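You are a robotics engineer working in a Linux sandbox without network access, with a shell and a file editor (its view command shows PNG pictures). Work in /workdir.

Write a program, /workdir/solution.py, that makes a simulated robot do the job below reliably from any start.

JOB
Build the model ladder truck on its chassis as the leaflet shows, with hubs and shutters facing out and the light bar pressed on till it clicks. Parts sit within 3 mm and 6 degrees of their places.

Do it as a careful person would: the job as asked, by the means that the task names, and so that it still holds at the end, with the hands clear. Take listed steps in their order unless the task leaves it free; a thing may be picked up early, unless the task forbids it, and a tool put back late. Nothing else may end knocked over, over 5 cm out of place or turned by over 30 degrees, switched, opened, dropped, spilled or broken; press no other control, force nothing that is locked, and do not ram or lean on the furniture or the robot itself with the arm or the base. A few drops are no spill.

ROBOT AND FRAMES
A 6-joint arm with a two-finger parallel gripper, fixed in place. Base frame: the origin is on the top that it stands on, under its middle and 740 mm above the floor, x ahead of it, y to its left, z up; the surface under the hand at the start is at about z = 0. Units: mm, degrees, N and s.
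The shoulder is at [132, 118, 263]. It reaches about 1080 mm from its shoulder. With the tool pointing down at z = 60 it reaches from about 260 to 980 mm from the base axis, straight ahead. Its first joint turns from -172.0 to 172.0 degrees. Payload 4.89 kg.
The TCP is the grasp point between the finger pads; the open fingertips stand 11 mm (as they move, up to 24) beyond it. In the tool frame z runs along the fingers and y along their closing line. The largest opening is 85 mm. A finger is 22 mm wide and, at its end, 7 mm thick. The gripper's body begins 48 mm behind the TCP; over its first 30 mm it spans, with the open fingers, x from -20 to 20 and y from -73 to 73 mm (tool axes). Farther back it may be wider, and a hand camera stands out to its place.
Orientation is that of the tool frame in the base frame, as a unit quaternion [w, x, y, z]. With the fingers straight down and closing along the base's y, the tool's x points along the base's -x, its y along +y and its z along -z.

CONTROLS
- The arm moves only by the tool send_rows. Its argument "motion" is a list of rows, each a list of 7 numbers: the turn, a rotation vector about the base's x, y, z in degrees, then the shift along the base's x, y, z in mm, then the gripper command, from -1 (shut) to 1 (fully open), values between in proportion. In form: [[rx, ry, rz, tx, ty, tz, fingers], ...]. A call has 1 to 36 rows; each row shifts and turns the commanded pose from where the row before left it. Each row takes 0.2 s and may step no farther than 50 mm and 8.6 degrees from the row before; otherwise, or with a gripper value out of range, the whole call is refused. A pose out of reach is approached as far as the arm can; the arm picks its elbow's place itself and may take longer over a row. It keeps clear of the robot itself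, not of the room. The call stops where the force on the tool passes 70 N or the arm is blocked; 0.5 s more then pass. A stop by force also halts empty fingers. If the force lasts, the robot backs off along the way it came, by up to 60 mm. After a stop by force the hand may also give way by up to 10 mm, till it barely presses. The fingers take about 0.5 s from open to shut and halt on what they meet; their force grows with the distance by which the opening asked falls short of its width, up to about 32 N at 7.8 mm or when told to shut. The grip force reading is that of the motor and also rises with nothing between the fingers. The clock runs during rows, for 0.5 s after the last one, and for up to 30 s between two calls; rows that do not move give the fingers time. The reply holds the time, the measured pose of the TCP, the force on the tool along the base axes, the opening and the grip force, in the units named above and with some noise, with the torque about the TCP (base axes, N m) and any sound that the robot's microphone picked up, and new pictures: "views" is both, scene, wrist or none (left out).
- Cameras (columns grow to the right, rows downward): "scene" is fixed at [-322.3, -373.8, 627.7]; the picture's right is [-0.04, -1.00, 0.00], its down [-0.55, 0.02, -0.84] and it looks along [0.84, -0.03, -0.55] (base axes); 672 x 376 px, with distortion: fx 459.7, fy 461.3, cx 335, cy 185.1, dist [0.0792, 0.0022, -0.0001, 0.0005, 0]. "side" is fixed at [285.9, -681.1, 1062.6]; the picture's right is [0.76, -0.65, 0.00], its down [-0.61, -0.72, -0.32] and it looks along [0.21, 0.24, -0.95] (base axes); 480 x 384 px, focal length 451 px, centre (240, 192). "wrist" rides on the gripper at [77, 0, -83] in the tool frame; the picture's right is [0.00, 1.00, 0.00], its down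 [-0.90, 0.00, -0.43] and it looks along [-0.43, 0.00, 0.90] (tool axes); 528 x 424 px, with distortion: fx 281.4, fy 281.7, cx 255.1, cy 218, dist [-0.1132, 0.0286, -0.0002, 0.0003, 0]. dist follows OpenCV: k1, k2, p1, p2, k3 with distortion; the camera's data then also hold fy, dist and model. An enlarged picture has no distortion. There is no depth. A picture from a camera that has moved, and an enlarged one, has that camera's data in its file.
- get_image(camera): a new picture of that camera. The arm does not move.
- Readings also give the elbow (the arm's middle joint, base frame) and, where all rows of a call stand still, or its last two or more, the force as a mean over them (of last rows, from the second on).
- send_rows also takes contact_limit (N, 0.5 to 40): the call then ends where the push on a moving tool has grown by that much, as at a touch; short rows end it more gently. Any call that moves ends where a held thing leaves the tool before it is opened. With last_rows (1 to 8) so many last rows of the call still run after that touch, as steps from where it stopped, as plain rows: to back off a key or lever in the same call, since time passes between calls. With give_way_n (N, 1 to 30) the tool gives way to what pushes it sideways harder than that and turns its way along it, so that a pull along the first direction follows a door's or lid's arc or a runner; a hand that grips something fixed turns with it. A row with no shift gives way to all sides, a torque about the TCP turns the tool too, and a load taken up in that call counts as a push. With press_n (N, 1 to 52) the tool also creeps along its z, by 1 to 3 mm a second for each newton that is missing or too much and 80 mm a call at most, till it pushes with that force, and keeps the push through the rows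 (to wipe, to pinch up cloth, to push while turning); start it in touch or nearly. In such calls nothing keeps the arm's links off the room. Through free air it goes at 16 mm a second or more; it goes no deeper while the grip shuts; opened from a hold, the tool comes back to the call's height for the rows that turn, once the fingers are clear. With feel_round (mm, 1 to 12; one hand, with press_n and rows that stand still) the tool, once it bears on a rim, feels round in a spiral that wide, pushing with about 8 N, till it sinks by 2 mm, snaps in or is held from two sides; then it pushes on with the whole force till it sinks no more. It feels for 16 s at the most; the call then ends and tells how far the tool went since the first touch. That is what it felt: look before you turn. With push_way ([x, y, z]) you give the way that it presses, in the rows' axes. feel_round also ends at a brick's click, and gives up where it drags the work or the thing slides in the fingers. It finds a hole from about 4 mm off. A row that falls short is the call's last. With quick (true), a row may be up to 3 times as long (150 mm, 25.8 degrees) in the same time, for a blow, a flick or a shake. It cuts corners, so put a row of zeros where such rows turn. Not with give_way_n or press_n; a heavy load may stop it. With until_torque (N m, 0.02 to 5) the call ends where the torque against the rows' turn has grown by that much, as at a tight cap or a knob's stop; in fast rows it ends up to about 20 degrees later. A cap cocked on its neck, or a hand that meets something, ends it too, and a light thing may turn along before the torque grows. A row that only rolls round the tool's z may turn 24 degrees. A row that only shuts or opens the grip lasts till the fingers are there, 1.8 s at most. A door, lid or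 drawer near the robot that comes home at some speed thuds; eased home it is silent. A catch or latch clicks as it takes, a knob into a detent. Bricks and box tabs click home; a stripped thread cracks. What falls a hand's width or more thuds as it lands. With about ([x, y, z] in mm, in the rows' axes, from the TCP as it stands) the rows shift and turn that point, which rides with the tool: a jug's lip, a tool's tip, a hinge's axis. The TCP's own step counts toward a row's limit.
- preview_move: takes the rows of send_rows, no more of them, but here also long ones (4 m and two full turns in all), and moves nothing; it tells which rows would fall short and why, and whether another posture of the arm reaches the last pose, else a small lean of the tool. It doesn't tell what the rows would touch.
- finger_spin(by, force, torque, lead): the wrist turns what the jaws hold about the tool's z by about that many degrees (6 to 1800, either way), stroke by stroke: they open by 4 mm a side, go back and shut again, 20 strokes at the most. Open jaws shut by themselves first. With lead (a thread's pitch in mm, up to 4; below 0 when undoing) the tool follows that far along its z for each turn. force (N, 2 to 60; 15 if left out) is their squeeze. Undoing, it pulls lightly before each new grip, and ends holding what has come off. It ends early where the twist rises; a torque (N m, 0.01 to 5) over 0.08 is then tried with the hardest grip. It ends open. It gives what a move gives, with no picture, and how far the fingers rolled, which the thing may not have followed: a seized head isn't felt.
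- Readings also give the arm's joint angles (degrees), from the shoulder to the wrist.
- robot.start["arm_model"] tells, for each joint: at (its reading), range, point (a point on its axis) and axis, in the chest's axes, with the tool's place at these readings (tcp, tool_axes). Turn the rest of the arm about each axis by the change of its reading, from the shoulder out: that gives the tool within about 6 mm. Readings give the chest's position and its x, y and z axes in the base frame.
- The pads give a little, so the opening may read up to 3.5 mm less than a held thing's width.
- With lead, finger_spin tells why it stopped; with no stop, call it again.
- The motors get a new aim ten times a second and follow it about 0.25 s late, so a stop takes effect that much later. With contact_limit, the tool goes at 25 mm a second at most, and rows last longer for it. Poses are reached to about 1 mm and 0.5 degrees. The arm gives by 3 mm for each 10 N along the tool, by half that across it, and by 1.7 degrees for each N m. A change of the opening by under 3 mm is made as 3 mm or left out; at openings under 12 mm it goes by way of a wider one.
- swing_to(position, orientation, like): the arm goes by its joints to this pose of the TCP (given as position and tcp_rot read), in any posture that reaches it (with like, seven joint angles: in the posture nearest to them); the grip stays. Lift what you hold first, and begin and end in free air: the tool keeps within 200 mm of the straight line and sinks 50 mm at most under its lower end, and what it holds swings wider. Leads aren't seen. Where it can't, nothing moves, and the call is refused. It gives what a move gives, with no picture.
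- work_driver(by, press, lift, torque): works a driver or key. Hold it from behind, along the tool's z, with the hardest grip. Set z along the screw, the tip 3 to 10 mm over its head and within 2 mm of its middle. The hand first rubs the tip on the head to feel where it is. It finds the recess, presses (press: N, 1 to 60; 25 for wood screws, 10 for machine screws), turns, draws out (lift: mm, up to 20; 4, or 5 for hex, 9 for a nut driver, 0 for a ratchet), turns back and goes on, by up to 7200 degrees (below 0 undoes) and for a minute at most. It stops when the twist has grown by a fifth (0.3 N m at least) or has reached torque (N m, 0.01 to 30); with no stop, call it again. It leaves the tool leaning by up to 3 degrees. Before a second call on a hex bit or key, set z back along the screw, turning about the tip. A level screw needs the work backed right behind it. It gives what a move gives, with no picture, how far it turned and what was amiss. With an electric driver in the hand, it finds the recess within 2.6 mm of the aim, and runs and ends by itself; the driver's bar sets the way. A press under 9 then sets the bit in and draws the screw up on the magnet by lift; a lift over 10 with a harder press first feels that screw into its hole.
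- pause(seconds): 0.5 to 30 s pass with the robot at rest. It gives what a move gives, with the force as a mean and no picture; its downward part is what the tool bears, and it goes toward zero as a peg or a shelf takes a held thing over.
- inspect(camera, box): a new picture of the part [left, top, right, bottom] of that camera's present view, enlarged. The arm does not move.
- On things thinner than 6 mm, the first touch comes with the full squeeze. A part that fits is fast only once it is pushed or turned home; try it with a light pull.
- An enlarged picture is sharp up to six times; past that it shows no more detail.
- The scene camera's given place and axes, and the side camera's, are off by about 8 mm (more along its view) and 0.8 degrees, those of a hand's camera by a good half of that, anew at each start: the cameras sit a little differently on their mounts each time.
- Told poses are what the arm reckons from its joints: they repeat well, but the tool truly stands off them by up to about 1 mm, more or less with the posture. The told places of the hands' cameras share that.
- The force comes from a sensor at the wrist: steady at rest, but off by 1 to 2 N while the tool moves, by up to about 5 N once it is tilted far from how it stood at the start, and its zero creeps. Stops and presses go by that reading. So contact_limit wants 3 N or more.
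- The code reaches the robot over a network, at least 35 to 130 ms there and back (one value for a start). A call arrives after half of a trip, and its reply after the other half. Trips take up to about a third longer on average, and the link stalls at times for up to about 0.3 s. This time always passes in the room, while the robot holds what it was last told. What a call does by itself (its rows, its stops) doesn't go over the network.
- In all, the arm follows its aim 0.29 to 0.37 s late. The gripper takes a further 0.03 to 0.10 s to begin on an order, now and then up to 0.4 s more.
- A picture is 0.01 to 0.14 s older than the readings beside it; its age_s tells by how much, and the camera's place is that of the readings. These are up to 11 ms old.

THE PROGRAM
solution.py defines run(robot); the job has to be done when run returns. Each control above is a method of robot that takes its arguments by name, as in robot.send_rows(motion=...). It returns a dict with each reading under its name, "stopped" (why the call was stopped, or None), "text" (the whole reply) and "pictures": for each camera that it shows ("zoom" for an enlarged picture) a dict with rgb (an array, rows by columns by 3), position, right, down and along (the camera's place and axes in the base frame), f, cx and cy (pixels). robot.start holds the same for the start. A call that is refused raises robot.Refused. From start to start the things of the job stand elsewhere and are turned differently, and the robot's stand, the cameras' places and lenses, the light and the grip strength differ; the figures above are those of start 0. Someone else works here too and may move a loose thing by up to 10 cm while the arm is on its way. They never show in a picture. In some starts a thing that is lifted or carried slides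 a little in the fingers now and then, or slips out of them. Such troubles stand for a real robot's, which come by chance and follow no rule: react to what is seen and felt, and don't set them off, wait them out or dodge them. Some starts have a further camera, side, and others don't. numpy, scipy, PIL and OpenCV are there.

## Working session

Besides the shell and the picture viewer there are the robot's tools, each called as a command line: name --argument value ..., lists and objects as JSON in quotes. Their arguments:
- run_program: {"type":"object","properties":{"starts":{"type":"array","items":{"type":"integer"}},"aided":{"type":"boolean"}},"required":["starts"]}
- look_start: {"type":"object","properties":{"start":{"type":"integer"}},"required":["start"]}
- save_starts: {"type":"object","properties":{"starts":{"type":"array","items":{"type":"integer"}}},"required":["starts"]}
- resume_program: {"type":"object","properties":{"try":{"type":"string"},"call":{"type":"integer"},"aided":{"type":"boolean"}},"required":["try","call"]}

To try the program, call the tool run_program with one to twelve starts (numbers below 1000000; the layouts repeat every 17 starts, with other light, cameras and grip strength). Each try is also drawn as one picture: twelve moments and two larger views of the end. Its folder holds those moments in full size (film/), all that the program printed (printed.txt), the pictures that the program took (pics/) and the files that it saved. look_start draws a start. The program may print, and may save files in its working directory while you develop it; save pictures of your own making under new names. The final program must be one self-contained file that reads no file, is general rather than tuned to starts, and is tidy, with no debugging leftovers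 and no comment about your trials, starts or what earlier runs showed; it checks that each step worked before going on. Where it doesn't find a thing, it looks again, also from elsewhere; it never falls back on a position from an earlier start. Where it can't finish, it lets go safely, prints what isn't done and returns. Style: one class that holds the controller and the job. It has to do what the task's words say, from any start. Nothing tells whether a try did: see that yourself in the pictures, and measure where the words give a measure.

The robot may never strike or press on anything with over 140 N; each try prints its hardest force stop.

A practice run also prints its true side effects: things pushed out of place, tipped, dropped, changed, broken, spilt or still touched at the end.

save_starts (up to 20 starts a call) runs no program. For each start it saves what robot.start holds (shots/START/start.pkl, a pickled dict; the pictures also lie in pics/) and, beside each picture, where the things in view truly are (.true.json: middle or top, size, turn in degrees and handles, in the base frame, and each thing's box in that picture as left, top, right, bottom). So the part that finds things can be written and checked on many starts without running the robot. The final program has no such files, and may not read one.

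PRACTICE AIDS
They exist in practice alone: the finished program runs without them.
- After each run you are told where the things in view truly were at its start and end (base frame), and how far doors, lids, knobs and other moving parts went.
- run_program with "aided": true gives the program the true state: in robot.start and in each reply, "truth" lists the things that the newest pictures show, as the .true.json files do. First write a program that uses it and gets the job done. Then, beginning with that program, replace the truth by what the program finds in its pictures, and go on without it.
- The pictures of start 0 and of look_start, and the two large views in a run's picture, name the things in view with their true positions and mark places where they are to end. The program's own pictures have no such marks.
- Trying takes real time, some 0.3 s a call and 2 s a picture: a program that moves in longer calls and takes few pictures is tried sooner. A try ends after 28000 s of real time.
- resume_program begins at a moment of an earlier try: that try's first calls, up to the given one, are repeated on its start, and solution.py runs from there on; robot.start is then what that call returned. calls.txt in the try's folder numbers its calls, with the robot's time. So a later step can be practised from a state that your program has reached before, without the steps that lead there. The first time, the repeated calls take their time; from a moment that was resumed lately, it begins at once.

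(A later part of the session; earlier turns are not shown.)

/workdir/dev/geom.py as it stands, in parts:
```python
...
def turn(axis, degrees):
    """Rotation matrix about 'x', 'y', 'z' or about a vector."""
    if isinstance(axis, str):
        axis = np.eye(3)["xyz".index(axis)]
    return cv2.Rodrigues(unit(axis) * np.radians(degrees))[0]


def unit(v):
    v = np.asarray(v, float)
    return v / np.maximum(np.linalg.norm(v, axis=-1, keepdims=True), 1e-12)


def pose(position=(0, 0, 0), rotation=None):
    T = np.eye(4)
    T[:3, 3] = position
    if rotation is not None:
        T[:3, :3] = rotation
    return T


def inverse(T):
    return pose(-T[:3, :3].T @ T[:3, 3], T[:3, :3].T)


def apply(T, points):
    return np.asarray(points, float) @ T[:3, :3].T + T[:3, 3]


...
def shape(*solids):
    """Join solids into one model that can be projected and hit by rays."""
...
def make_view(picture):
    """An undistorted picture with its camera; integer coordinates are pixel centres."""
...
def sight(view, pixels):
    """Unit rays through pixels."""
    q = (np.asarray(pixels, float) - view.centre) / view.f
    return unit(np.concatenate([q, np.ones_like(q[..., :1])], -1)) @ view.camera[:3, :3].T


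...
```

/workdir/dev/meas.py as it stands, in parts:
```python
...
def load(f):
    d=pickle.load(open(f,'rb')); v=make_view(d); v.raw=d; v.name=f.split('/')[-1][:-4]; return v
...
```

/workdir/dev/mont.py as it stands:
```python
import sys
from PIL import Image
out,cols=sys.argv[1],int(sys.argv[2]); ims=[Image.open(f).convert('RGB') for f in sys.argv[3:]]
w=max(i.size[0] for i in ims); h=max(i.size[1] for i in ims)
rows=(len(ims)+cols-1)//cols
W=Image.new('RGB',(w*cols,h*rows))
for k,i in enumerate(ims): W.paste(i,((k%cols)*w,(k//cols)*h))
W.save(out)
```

View /tmp/m1.png

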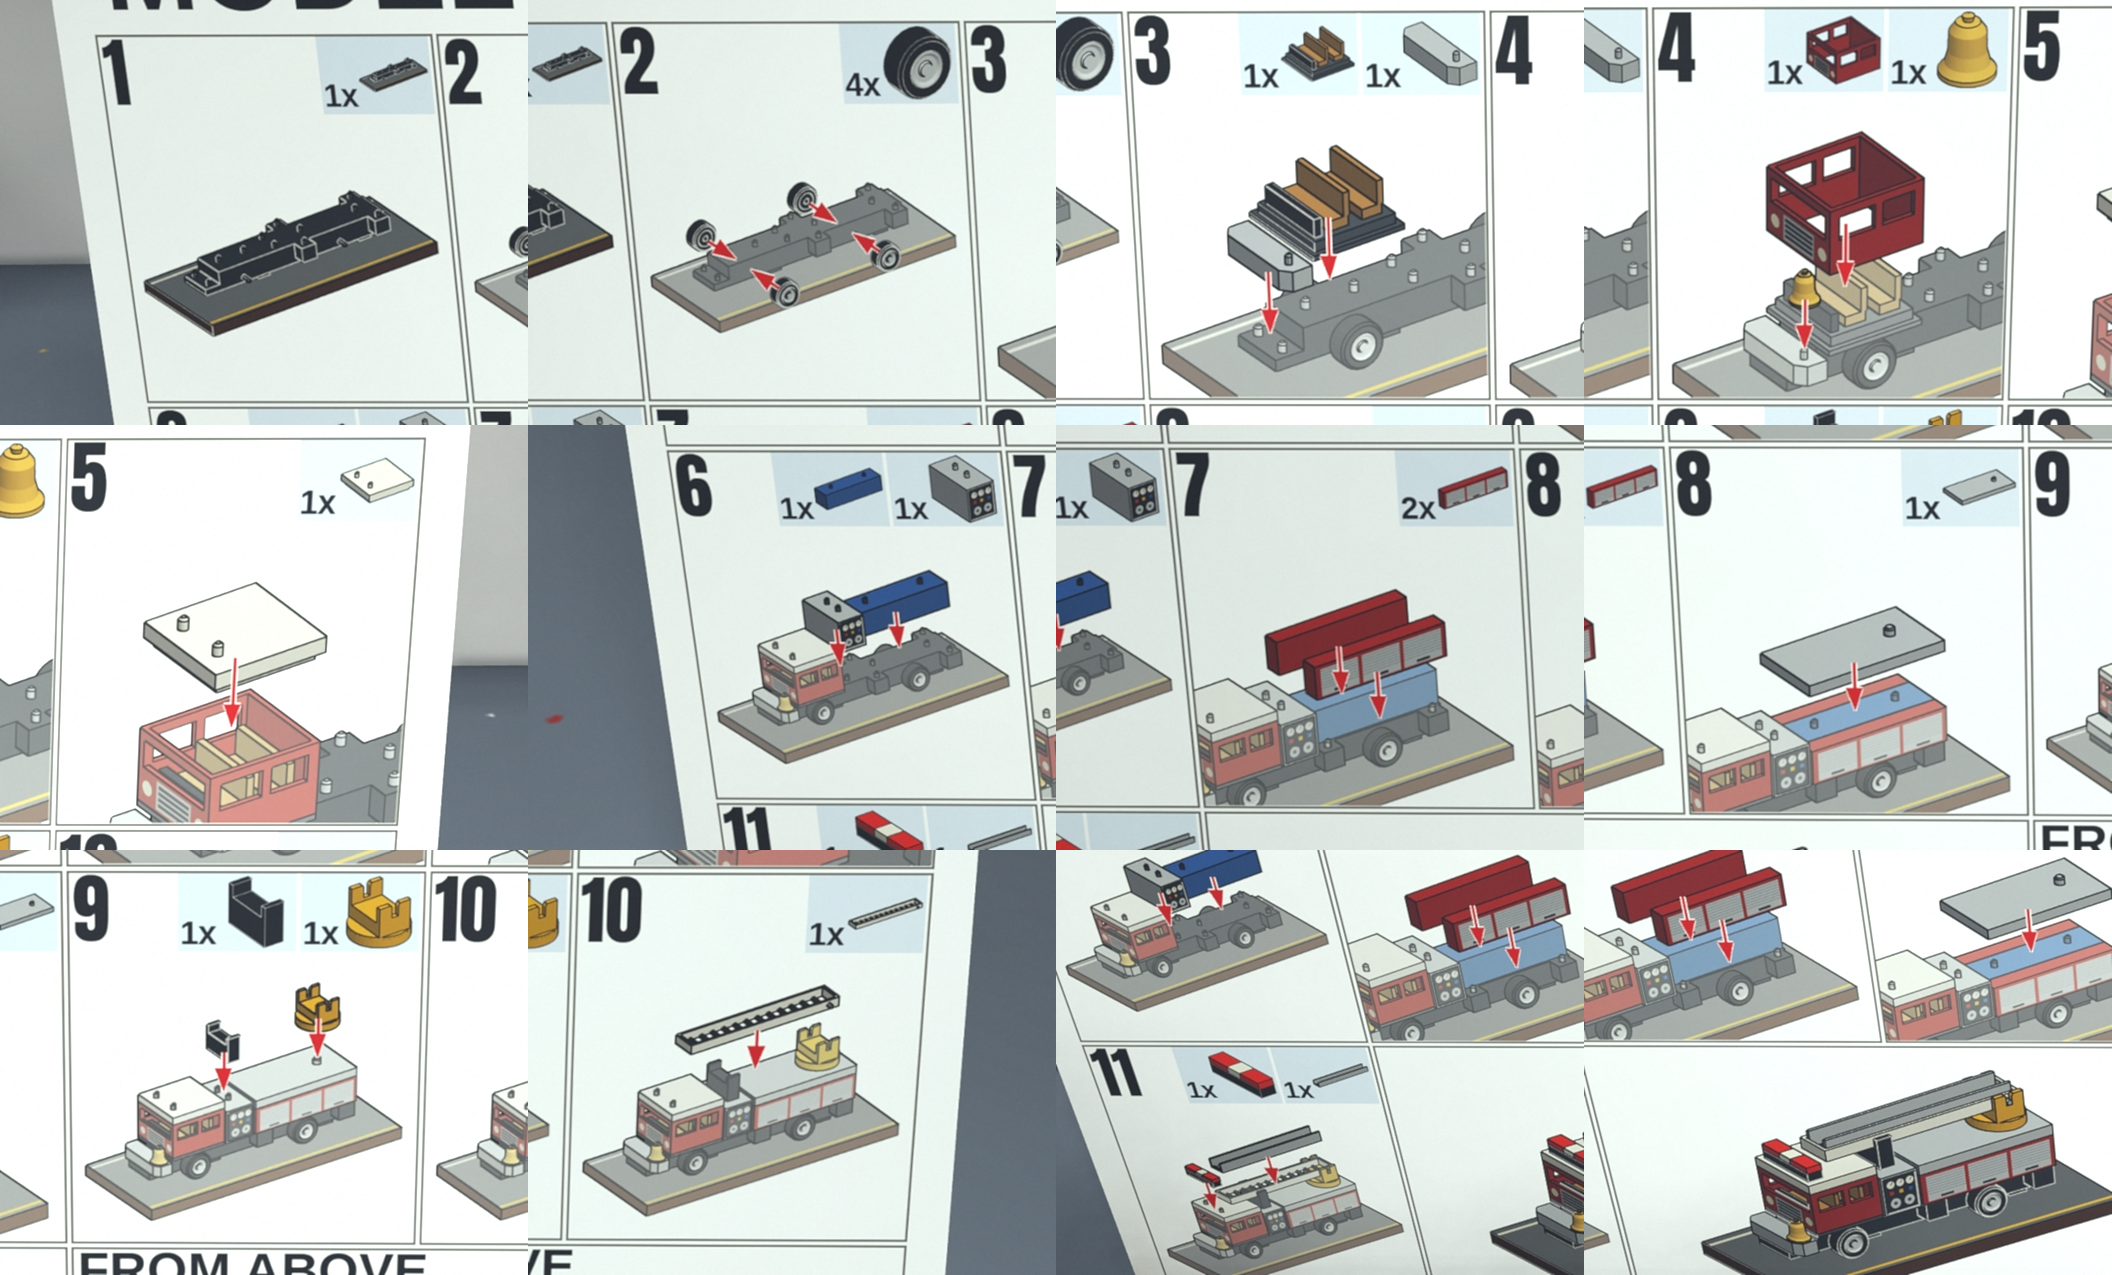

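View /tmp/m2.png

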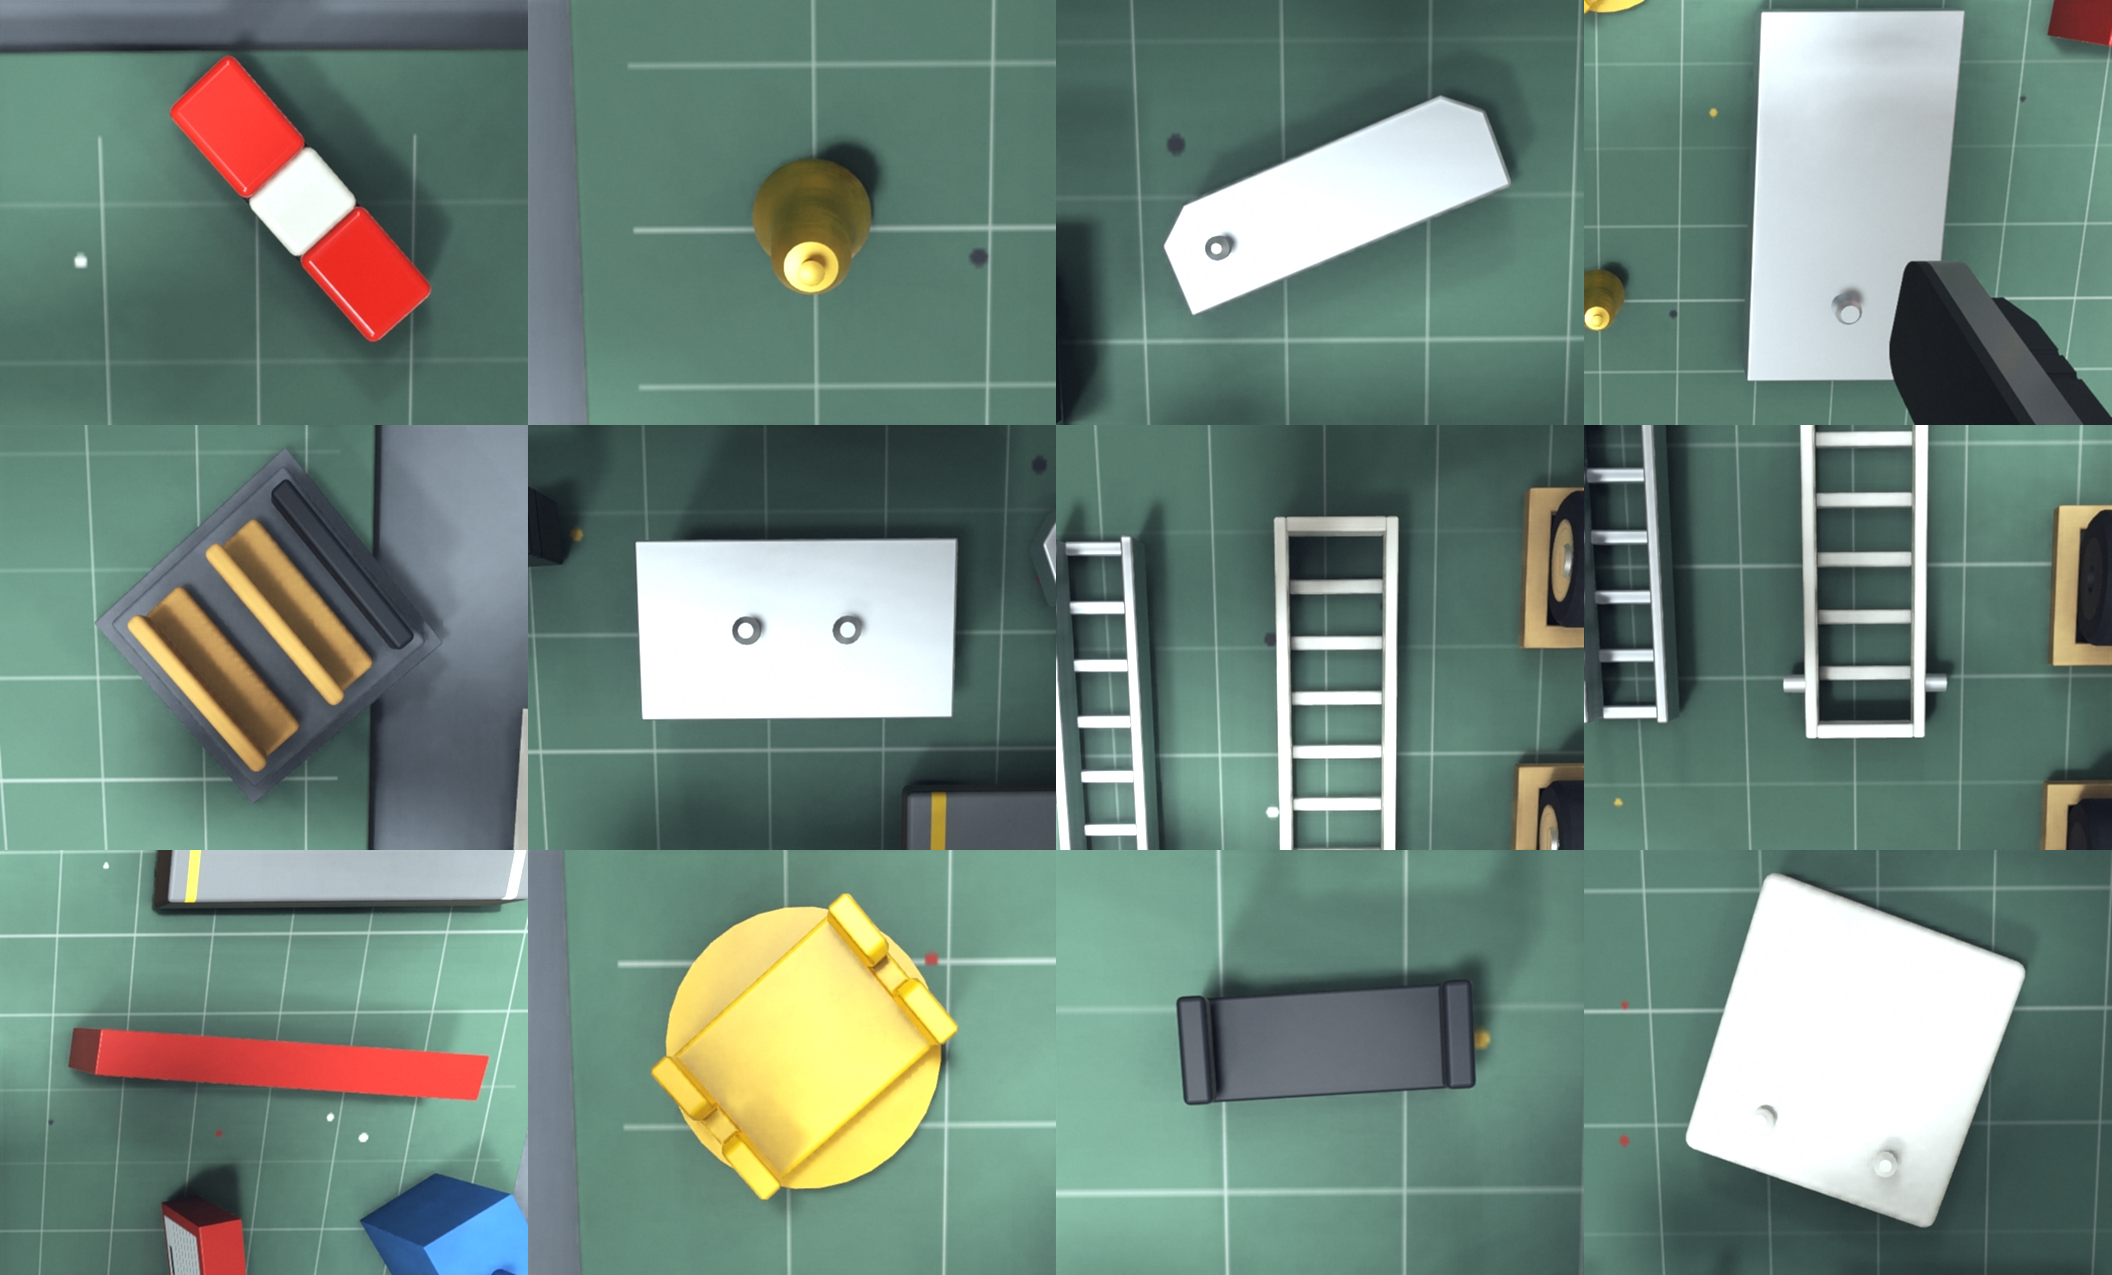

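```bash
cd /workdir; cat > /tmp/a.py <<'E'
import sys; sys.path.insert(0,'dev')
from meas import *
import json
np.set_printoptions(precision=1,suppress=True,linewidth=200)
for i in range(17):
    s=pickle.load(open(f'shots/{i}/start.pkl','rb'))
    if i==0: print(s.keys()); print(s['arm_model'])
    q=s['tcp_rot']; R=Rotation.from_quat(q[1:]+q[:1]).as_matrix()
    w=s['pictures']['wrist']; v=make_view(w)
    M=inverse(pose(s['position'],R))@v.told
    ch=[t for c in s['pictures'] for t in json.load(open(f'shots/{i}/pics/000_{c}.true.json'))['things'] if 'chassis' in t['name']][0]
    C=pose((*ch['centre'][:2],9),turn('z',ch['yaw']))
    out=''
    for c in ('scene','side'):
        if c not in s['pictures']: continue
        u=make_view(s['pictures'][c]); rgb=cv2.GaussianBlur(u.rgb,(0,0),1).astype(float)+5
        g=(rgb[...,1]>1.15*rgb[...,0])&(rgb[...,1]>1.03*rgb[...,2])
        g=cv2.morphologyEx(g.astype(np.uint8),cv2.MORPH_OPEN,np.ones((3,3)))
        n,lab,st,_=cv2.connectedComponentsWithStats(cv2.dilate(g,np.ones((9,9))))
        k=1+st[1:,4].argmax(); yy,xx=np.nonzero((lab==k)&(g>0))
        r=sight(u,np.c_[xx,yy]); e=u.camera[:3,3]; P=e+r*((9-e[2])/r[:,2])[:,None]
        L=apply(inverse(C),P); out+=f' {c} {np.percentile(L[:,:2],.1,0)} {np.percentile(L[:,:2],99.9,0)}'
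    print(i,s['position'],q,M[:3,3],round(w['f']),w['rgb'].shape[:2],ch['foot_top_z'],out)
E
python /tmp/a.py
```

```text
dict_keys(['stopped', 'text', 't', 'position', 'tcp_rot', 'ft_force', 'wrist_torque', 'opening', 'grasp_force', 'joint angles', 'elbow', 'chest position', 'chest axes', 'pictures', 'arm_model'])
{'at': [-31.4, 6.55, 0.0, 104.34, 110.94, 90.0, -31.37], 'range': [[-170.0, 170.0], [-95.0, 112.0], [0.0, 0.0], [2.0, 164.0], [-66.0, 273.0], [-170.0, 170.0], [-175.0, 175.0]], 'point': [[60.0, 0.0, 0.0], [131.9, 117.8, 0.0], [131.9, 117.8, 0.0], [105.0, -19.3, 422.3], [417.6, -210.1, 282.4], [483.8, -101.7, 282.4], [569.2, -153.8, 182.5]], 'axis': [[0.0, 0.0, 1.0], [0.521, 0.8536, 0.0], [0.0, 0.0, 0.0], [0.521, 0.8536, 0.0], [-0.521, -0.8536, 0.0], [-0.8536, 0.521, -0.0007], [0.0006, -0.0003, -1.0]], 'slides': [False, False, False, False, False, False, False], 'tcp': [569.3, -153.9, 40.5], 'tool_axes': [[-1.0, 0.0004, -0.0006], [0.0004, 1.0, -0.0003], [0.0006, -0.0003, -1.0]]}
0 [569.2, -153.7, 303.6] [0.0, 0.0, 1.0, 0.0] [ 77.4  -0.9 -82.8] 281 (424, 528) [9.0, 59.0]  scene [-381.7 -261.2] [352.8  52.9] side [-376.8 -245.8] [380.8  81.9]
1 [399.3, -252.3, 317.4] [0.0, 0.0, 1.0, 0.0] [ 77.5   0.7 -83.1] 281 (424, 528) [9.0, 59.0]  scene [-397.1 -251.5] [372.9  88.2] side [-387.3 -250.2] [373.4  81.5]
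2 [530.3, -186.3, 276.1] [0.0, 0.0, 1.0, 0.0] [ 76.8   0.9 -83. ] 281 (424, 528) [9.0, 59.0]  scene [-386.2 -229.7] [378.5 104.8] side [-374.  -240.2] [380.3  86.9]
3 [392.6, -362.1, 306.9] [0.0, -0.001, 1.0, 0.0] [ 76.4   1.  -83.3] 281 (424, 528) [9.0, 59.0]  scene [-371.5 -240.9] [371.6  83.6] side [-376.6 -252.5] [375.3  75.4]
4 [144.9, -530.2, 321.4] [0.0, 0.0, 1.0, 0.0] [ 77.7  -0.7 -82.9] 281 (424, 528) [9.0, 59.0]  scene [-344.5 -266.7] [395.5  65.1] side [-391.5 -240.4] [367.5  91.6]
5 [288.0, -325.3, 270.6] [0.0, 0.0, 1.0, 0.0] [ 78.   -0.7 -83.2] 281 (424, 528) [9.0, 59.0]  scene [-389.4 -244.2] [376.1  89.1] side [-367.7 -249. ] [392.9  82.2]
6 [438.0, 56.6, 326.4] [0.0, 0.001, 1.0, 0.0] [ 78.1  -0.9 -82.7] 281 (424, 528) [9.0, 59.0]  scene [-383.5 -256.6] [353.7  74.9] side [-379.9 -239.3] [375.2  88.1]
7 [378.3, -209.4, 313.7] [0.0, 0.0, 1.0, 0.0] [ 77.2   0.9 -83. ] 281 (424, 528) [9.0, 59.0]  scene [-426.4 -253.1] [373.5  88.3] side [-378.8 -250.7] [364.1  69. ]
8 [298.2, -542.8, 294.3] [0.001, 0.0, 1.0, 0.0] [ 77.5   0.8 -83.3] 281 (424, 528) [9.0, 59.0]  scene [-389.7 -245.6] [375.5  91.6] side [-372.5 -243.1] [379.9  85.1]
9 [138.3, -546.6, 309.9] [0.0, 0.001, 1.0, 0.001] [ 76.7   0.8 -82.8] 281 (424, 528) [9.0, 59.0]  scene [-357.7 -262.5] [387.1  62.6] side [-376.1 -238.4] [380.2  89.8]
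10 [463.5, -97.2, 335.8] [0.001, 0.002, 1.0, -0.002] [ 76.1  -0.  -83.2] 281 (424, 528) [9.0, 59.0]  scene [-370.1 -247.3] [382.1  78.5] side [-369.  -241.7] [388.1  87.4]
11 [78.3, -521.5, 294.4] [0.0, 0.0, 1.0, -0.001] [ 77.6  -0.6 -83. ] 281 (424, 528) [9.0, 59.0]  scene [ 194.5 -248.6] [378.4  58.5] side [-366.8 -252. ] [391.7  82.5]
12 [321.8, -556.4, 328.0] [0.0, -0.001, 1.0, 0.0] [ 76.8   1.  -82.9] 281 (424, 528) [9.0, 59.0]  scene [-365.7 -229. ] [378.2  96.9] side [-383.4 -245.4] [376.8  84. ]
13 [248.1, -445.6, 291.6] [-0.001, 0.0, 1.0, 0.001] [ 76.1  -0.6 -83.1] 281 (424, 528) [9.0, 59.0]  scene [-384.9 -240.3] [381.1  94.9] side [-376.4 -252.2] [385.2  77.3]
14 [216.7, -404.7, 275.0] [0.0, -0.002, 1.0, 0.0] [ 75.3   0.5 -82.8] 281 (424, 528) [9.0, 59.0]  scene [-347.3 -250. ] [388.2  70.7] side [-383.8 -250.2] [364.4  76.9]
15 [547.1, -325.5, 352.3] [0.0, 0.0, 1.0, 0.0] [ 76.5  -0.5 -83.1] 281 (424, 528) [9.0, 59.0]  scene [-377.6 -241.8] [378.1  86.3] side [-374. -241.] [378.8  90.9]
16 [456.2, -378.7, 258.0] [0.0, 0.0, 1.0, 0.0] [ 76.8  -0.5 -83. ] 281 (424, 528) [9.0, 59.0]  scene [-389.4 -246.9] [379.   89.7] side [-375.3 -251.3] [376.   75.4]
```

```bash
cd /workdir; ls runs/007_start1/*.png; python dev/mont.py /tmp/m1.png 3 runs/007_start1/f{85,58,30}.png shots/6/pics/000_scene.png shots/12/pics/000_scene.png shots/7/pics/000_scene.png
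```

```text
runs/007_start1/f0.png
runs/007_start1/f14.png
runs/007_start1/f30.png
runs/007_start1/f44.png
runs/007_start1/f58.png
runs/007_start1/f70.png
runs/007_start1/f85.png
runs/007_start1/film.png
runs/007_start1/g0.png
runs/007_start1/g1.png
runs/007_start1/g2.png
runs/007_start1/g3.png
runs/007_start1/g4.png
```

View /tmp/m1.png

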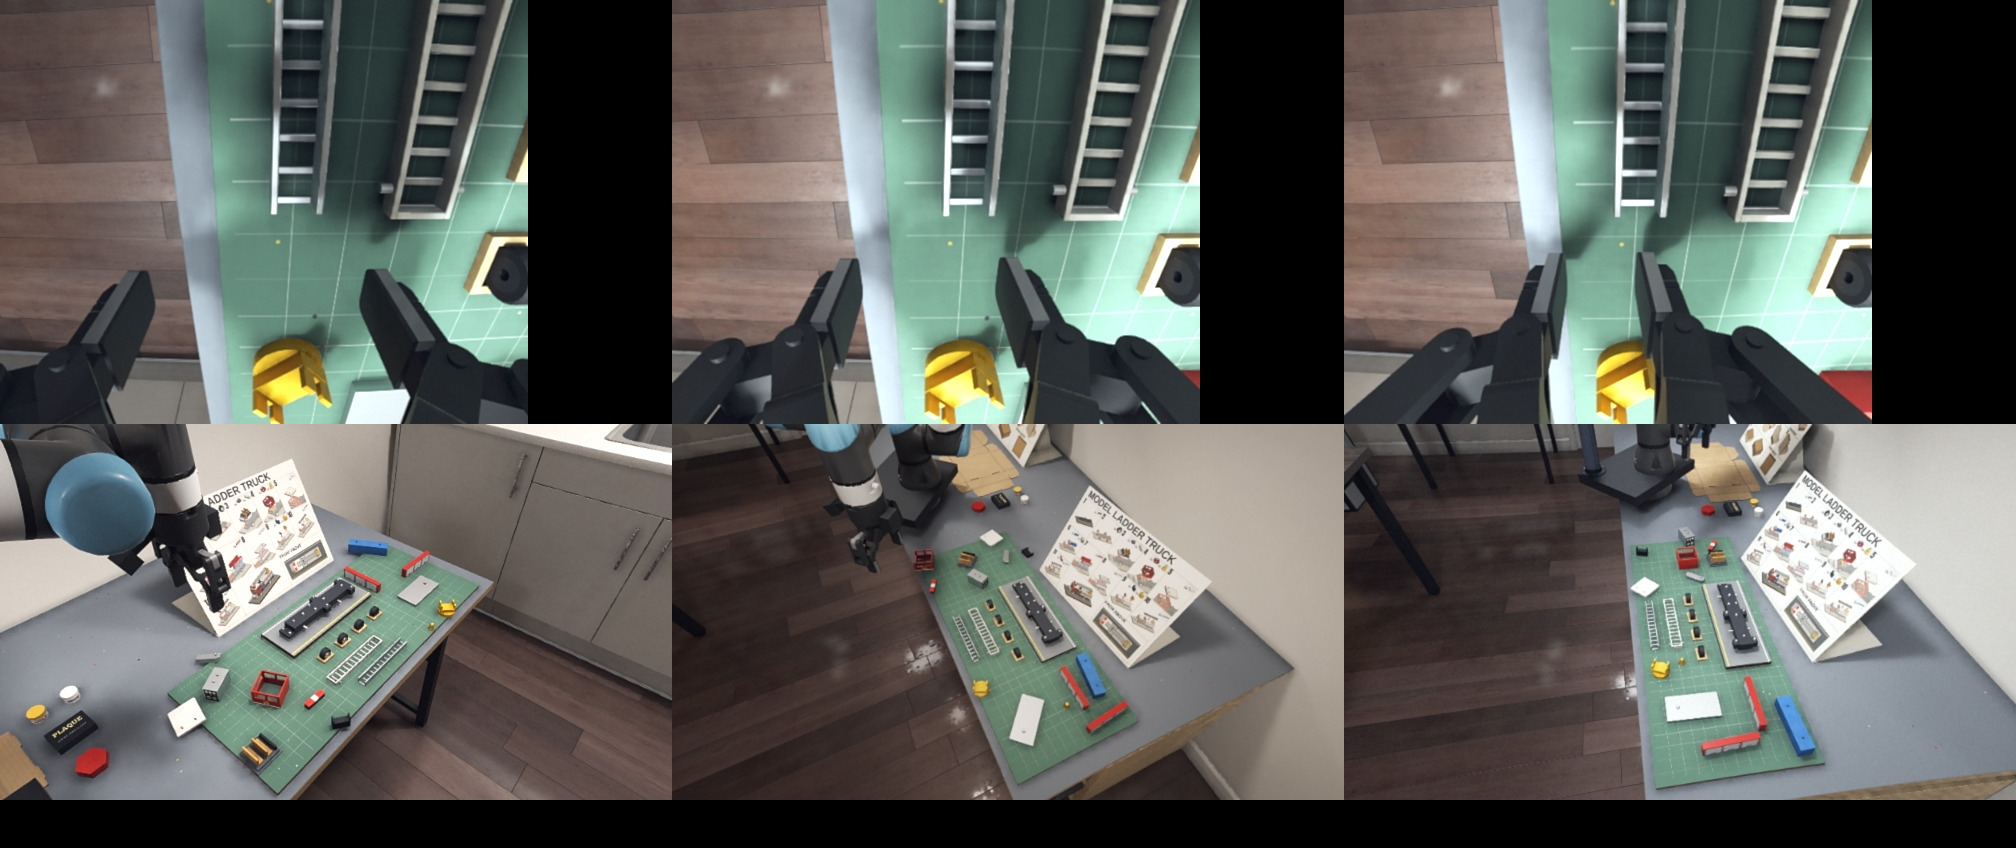

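```bash
cd /workdir; cat > /tmp/a.py <<'E'
import sys; sys.path.insert(0,'dev')
from meas import *
import json
np.set_printoptions(precision=1,suppress=True,linewidth=200)
obs={'TR':{6:(291,36),12:(539,156),7:(571,141)},'BR':{6:(333,137),12:(459,243),7:(471,237)},'BL':{6:(217,213),12:(368,145),7:(398,136)},'TL':{12:(418,62),7:(460,49),0:(146,96)}}
for k,o in obs.items():
    A=np.zeros((3,3)); b=np.zeros(3); g=[]
    for i,u in o.items():
        s=pickle.load(open(f'shots/{i}/start.pkl','rb')); p=s['pictures']['scene']; v=make_view(p)
        ch=[t for c in s['pictures'] for t in json.load(open(f'shots/{i}/pics/000_{c}.true.json'))['things'] if 'chassis' in t['name']][0]
        C=inverse(pose((*ch['centre'][:2],9),turn('z',ch['yaw'])))
        if 'dist' in p:
            K=np.array([[p['f'],0,p['cx']],[0,p['fy'],p['cy']],[0,0,1]]); n=cv2.undistortPoints(np.array([[u]],float),K,np.array(p['dist'],float))[0,0]
        else: n=(np.array(u)-[p['cx'],p['cy']])/p['f']
        r=C[:3,:3]@v.camera[:3,:3]@unit(np.r_[n,1]); e=apply(C,v.camera[:3,3]); Q=np.eye(3)-np.outer(r,r); A+=Q; b+=Q@e
        g.append(e+r*(-9-e[2])/r[2])
    print(k,np.linalg.solve(A,b),g if k[0]=='B' else '')
for i in range(17):
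    s=pickle.load(open(f'shots/{i}/start.pkl','rb')); m=s['arm_model']; P=np.array(m['point'])
    print(i,np.round([np.linalg.norm(P[3]-P[1]),np.linalg.norm(P[4]-P[3]),np.linalg.norm(P[5]-P[4]),np.linalg.norm(P[6]-P[5]),np.linalg.norm(m['tcp']-P[6])],1),P[0],s['chest position'],m['range'][6],m['range'][0],s['joint angles'])
E
python /tmp/a.py
```

```text
TR [202.6 266.6 280.7] 
BR [208.9 140.8  16.4] [array([199.1, 117.3,  -9. ]), array([253.6, 173.2,  -9. ]), array([125.4, 173.9,  -9. ])]
BL [-208.5  106.5   16.4] [array([-210.5,  132.6,   -9. ]), array([-165.7,  127.3,   -9. ]), array([-304.1,  105.3,   -9. ])]
TL [-225.2  248.   261.6] 
0 [444.8 392.  127.  141.4 142. ] [60.  0.  0.] [0.1, -0.1, 262.9] [-175.0, 175.0] [-170.0, 170.0] [-31.4, 6.6, 0.0, 104.3, 110.9, 90.0, -31.4]
1 [444.7 392.  127.  141.5 142. ] [60.  0.  0.] [0.0, -0.2, 263.1] [-175.0, 175.0] [-170.0, 170.0] [-55.1, -9.7, 0.0, 117.9, 108.2, 90.0, -55.1]
2 [444.8 392.  127.  141.5 142. ] [60.  0.  0.] [-0.1, 0.0, 263.0] [-175.0, 175.0] [-170.0, 170.0] [-36.9, 4.6, 0.0, 110.9, 115.4, 90.0, -37.0]
3 [444.8 392.  127.  141.5 142. ] [60.  0.  0.] [-0.1, 0.1, 262.9] [-175.0, 175.0] [-170.0, 170.0] [-63.2, 0.9, 0.0, 109.9, 110.8, 90.0, -63.3]
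4 [444.8 392.  127.  141.4 142. ] [60.  0.  0.] [-0.1, -0.0, 263.0] [-175.0, 175.0] [-170.0, 170.0] [-95.4, 6.4, 0.0, 101.7, 108.1, 90.0, -95.3]
5 [444.8 392.1 127.  141.4 142.1] [60.  0.  0.] [0.0, 0.0, 263.3] [-175.0, 175.0] [-170.0, 170.0] [-74.7, -10.9, 0.0, 126.2, 115.3, 90.0, -74.7]
6 [444.8 392.  127.  141.4 142.1] [60.  0.  0.] [-0.1, 0.1, 263.0] [-175.0, 175.0] [-170.0, 170.0] [-12.0, -16.4, 0.0, 121.6, 105.1, 90.0, -11.9]
7 [444.8 392.  127.  141.4 142.1] [60.  0.  0.] [0.2, -0.1, 262.9] [-175.0, 175.0] [-170.0, 170.0] [-53.9, -16.1, 0.0, 123.3, 107.2, 90.0, -53.9]
8 [444.8 392.  127.1 141.5 142. ] [60.  0.  0.] [0.1, 0.2, 263.1] [-175.0, 175.0] [-170.0, 170.0] [-79.4, 15.0, 0.0, 95.4, 110.4, 89.9, -79.4]
9 [444.8 392.  127.1 141.4 142. ] [60.  0.  0.] [-0.1, 0.1, 263.0] [-175.0, 175.0] [-170.0, 170.0] [-95.9, 9.0, 0.0, 100.5, 109.3, 90.0, -95.8]
10 [444.7 392.  127.  141.4 142.1] [60.  0.  0.] [0.1, -0.1, 262.8] [-175.0, 175.0] [-170.0, 170.0] [-32.4, -11.7, 0.0, 116.8, 105.2, 90.1, -32.2]
11 [444.8 392.  127.  141.4 142.1] [60.  0.  0.] [0.0, -0.0, 263.1] [-175.0, 175.0] [-170.0, 170.0] [-102.9, 5.6, 0.0, 106.8, 112.5, 90.0, -102.9]
12 [444.8 392.  127.  141.4 142. ] [60.  0.  0.] [0.1, -0.1, 263.0] [-175.0, 175.0] [-170.0, 170.0] [-77.4, 16.6, 0.0, 88.3, 104.8, 90.0, -77.5]
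13 [444.8 392.  127.  141.4 142.1] [60.  0.  0.] [-0.1, -0.0, 263.0] [-175.0, 175.0] [-170.0, 170.0] [-83.2, 0.6, 0.0, 112.5, 113.1, 90.1, -83.2]
14 [444.8 392.  127.  141.4 142.1] [60.  0.  0.] [0.2, 0.1, 263.0] [-175.0, 175.0] [-170.0, 170.0] [-86.8, -5.5, 0.0, 121.1, 115.5, 90.0, -86.9]
15 [444.8 392.  127.  141.4 142.1] [60.  0.  0.] [0.1, -0.1, 263.0] [-175.0, 175.0] [-170.0, 170.0] [-47.0, 11.8, 0.0, 90.6, 102.5, 90.0, -47.0]
16 [444.8 392.  127.  141.5 142. ] [60.  0.  0.] [0.0, 0.0, 262.9] [-175.0, 175.0] [-170.0, 170.0] [-57.9, 11.3, 0.0, 106.1, 117.3, 90.0, -57.9]
```

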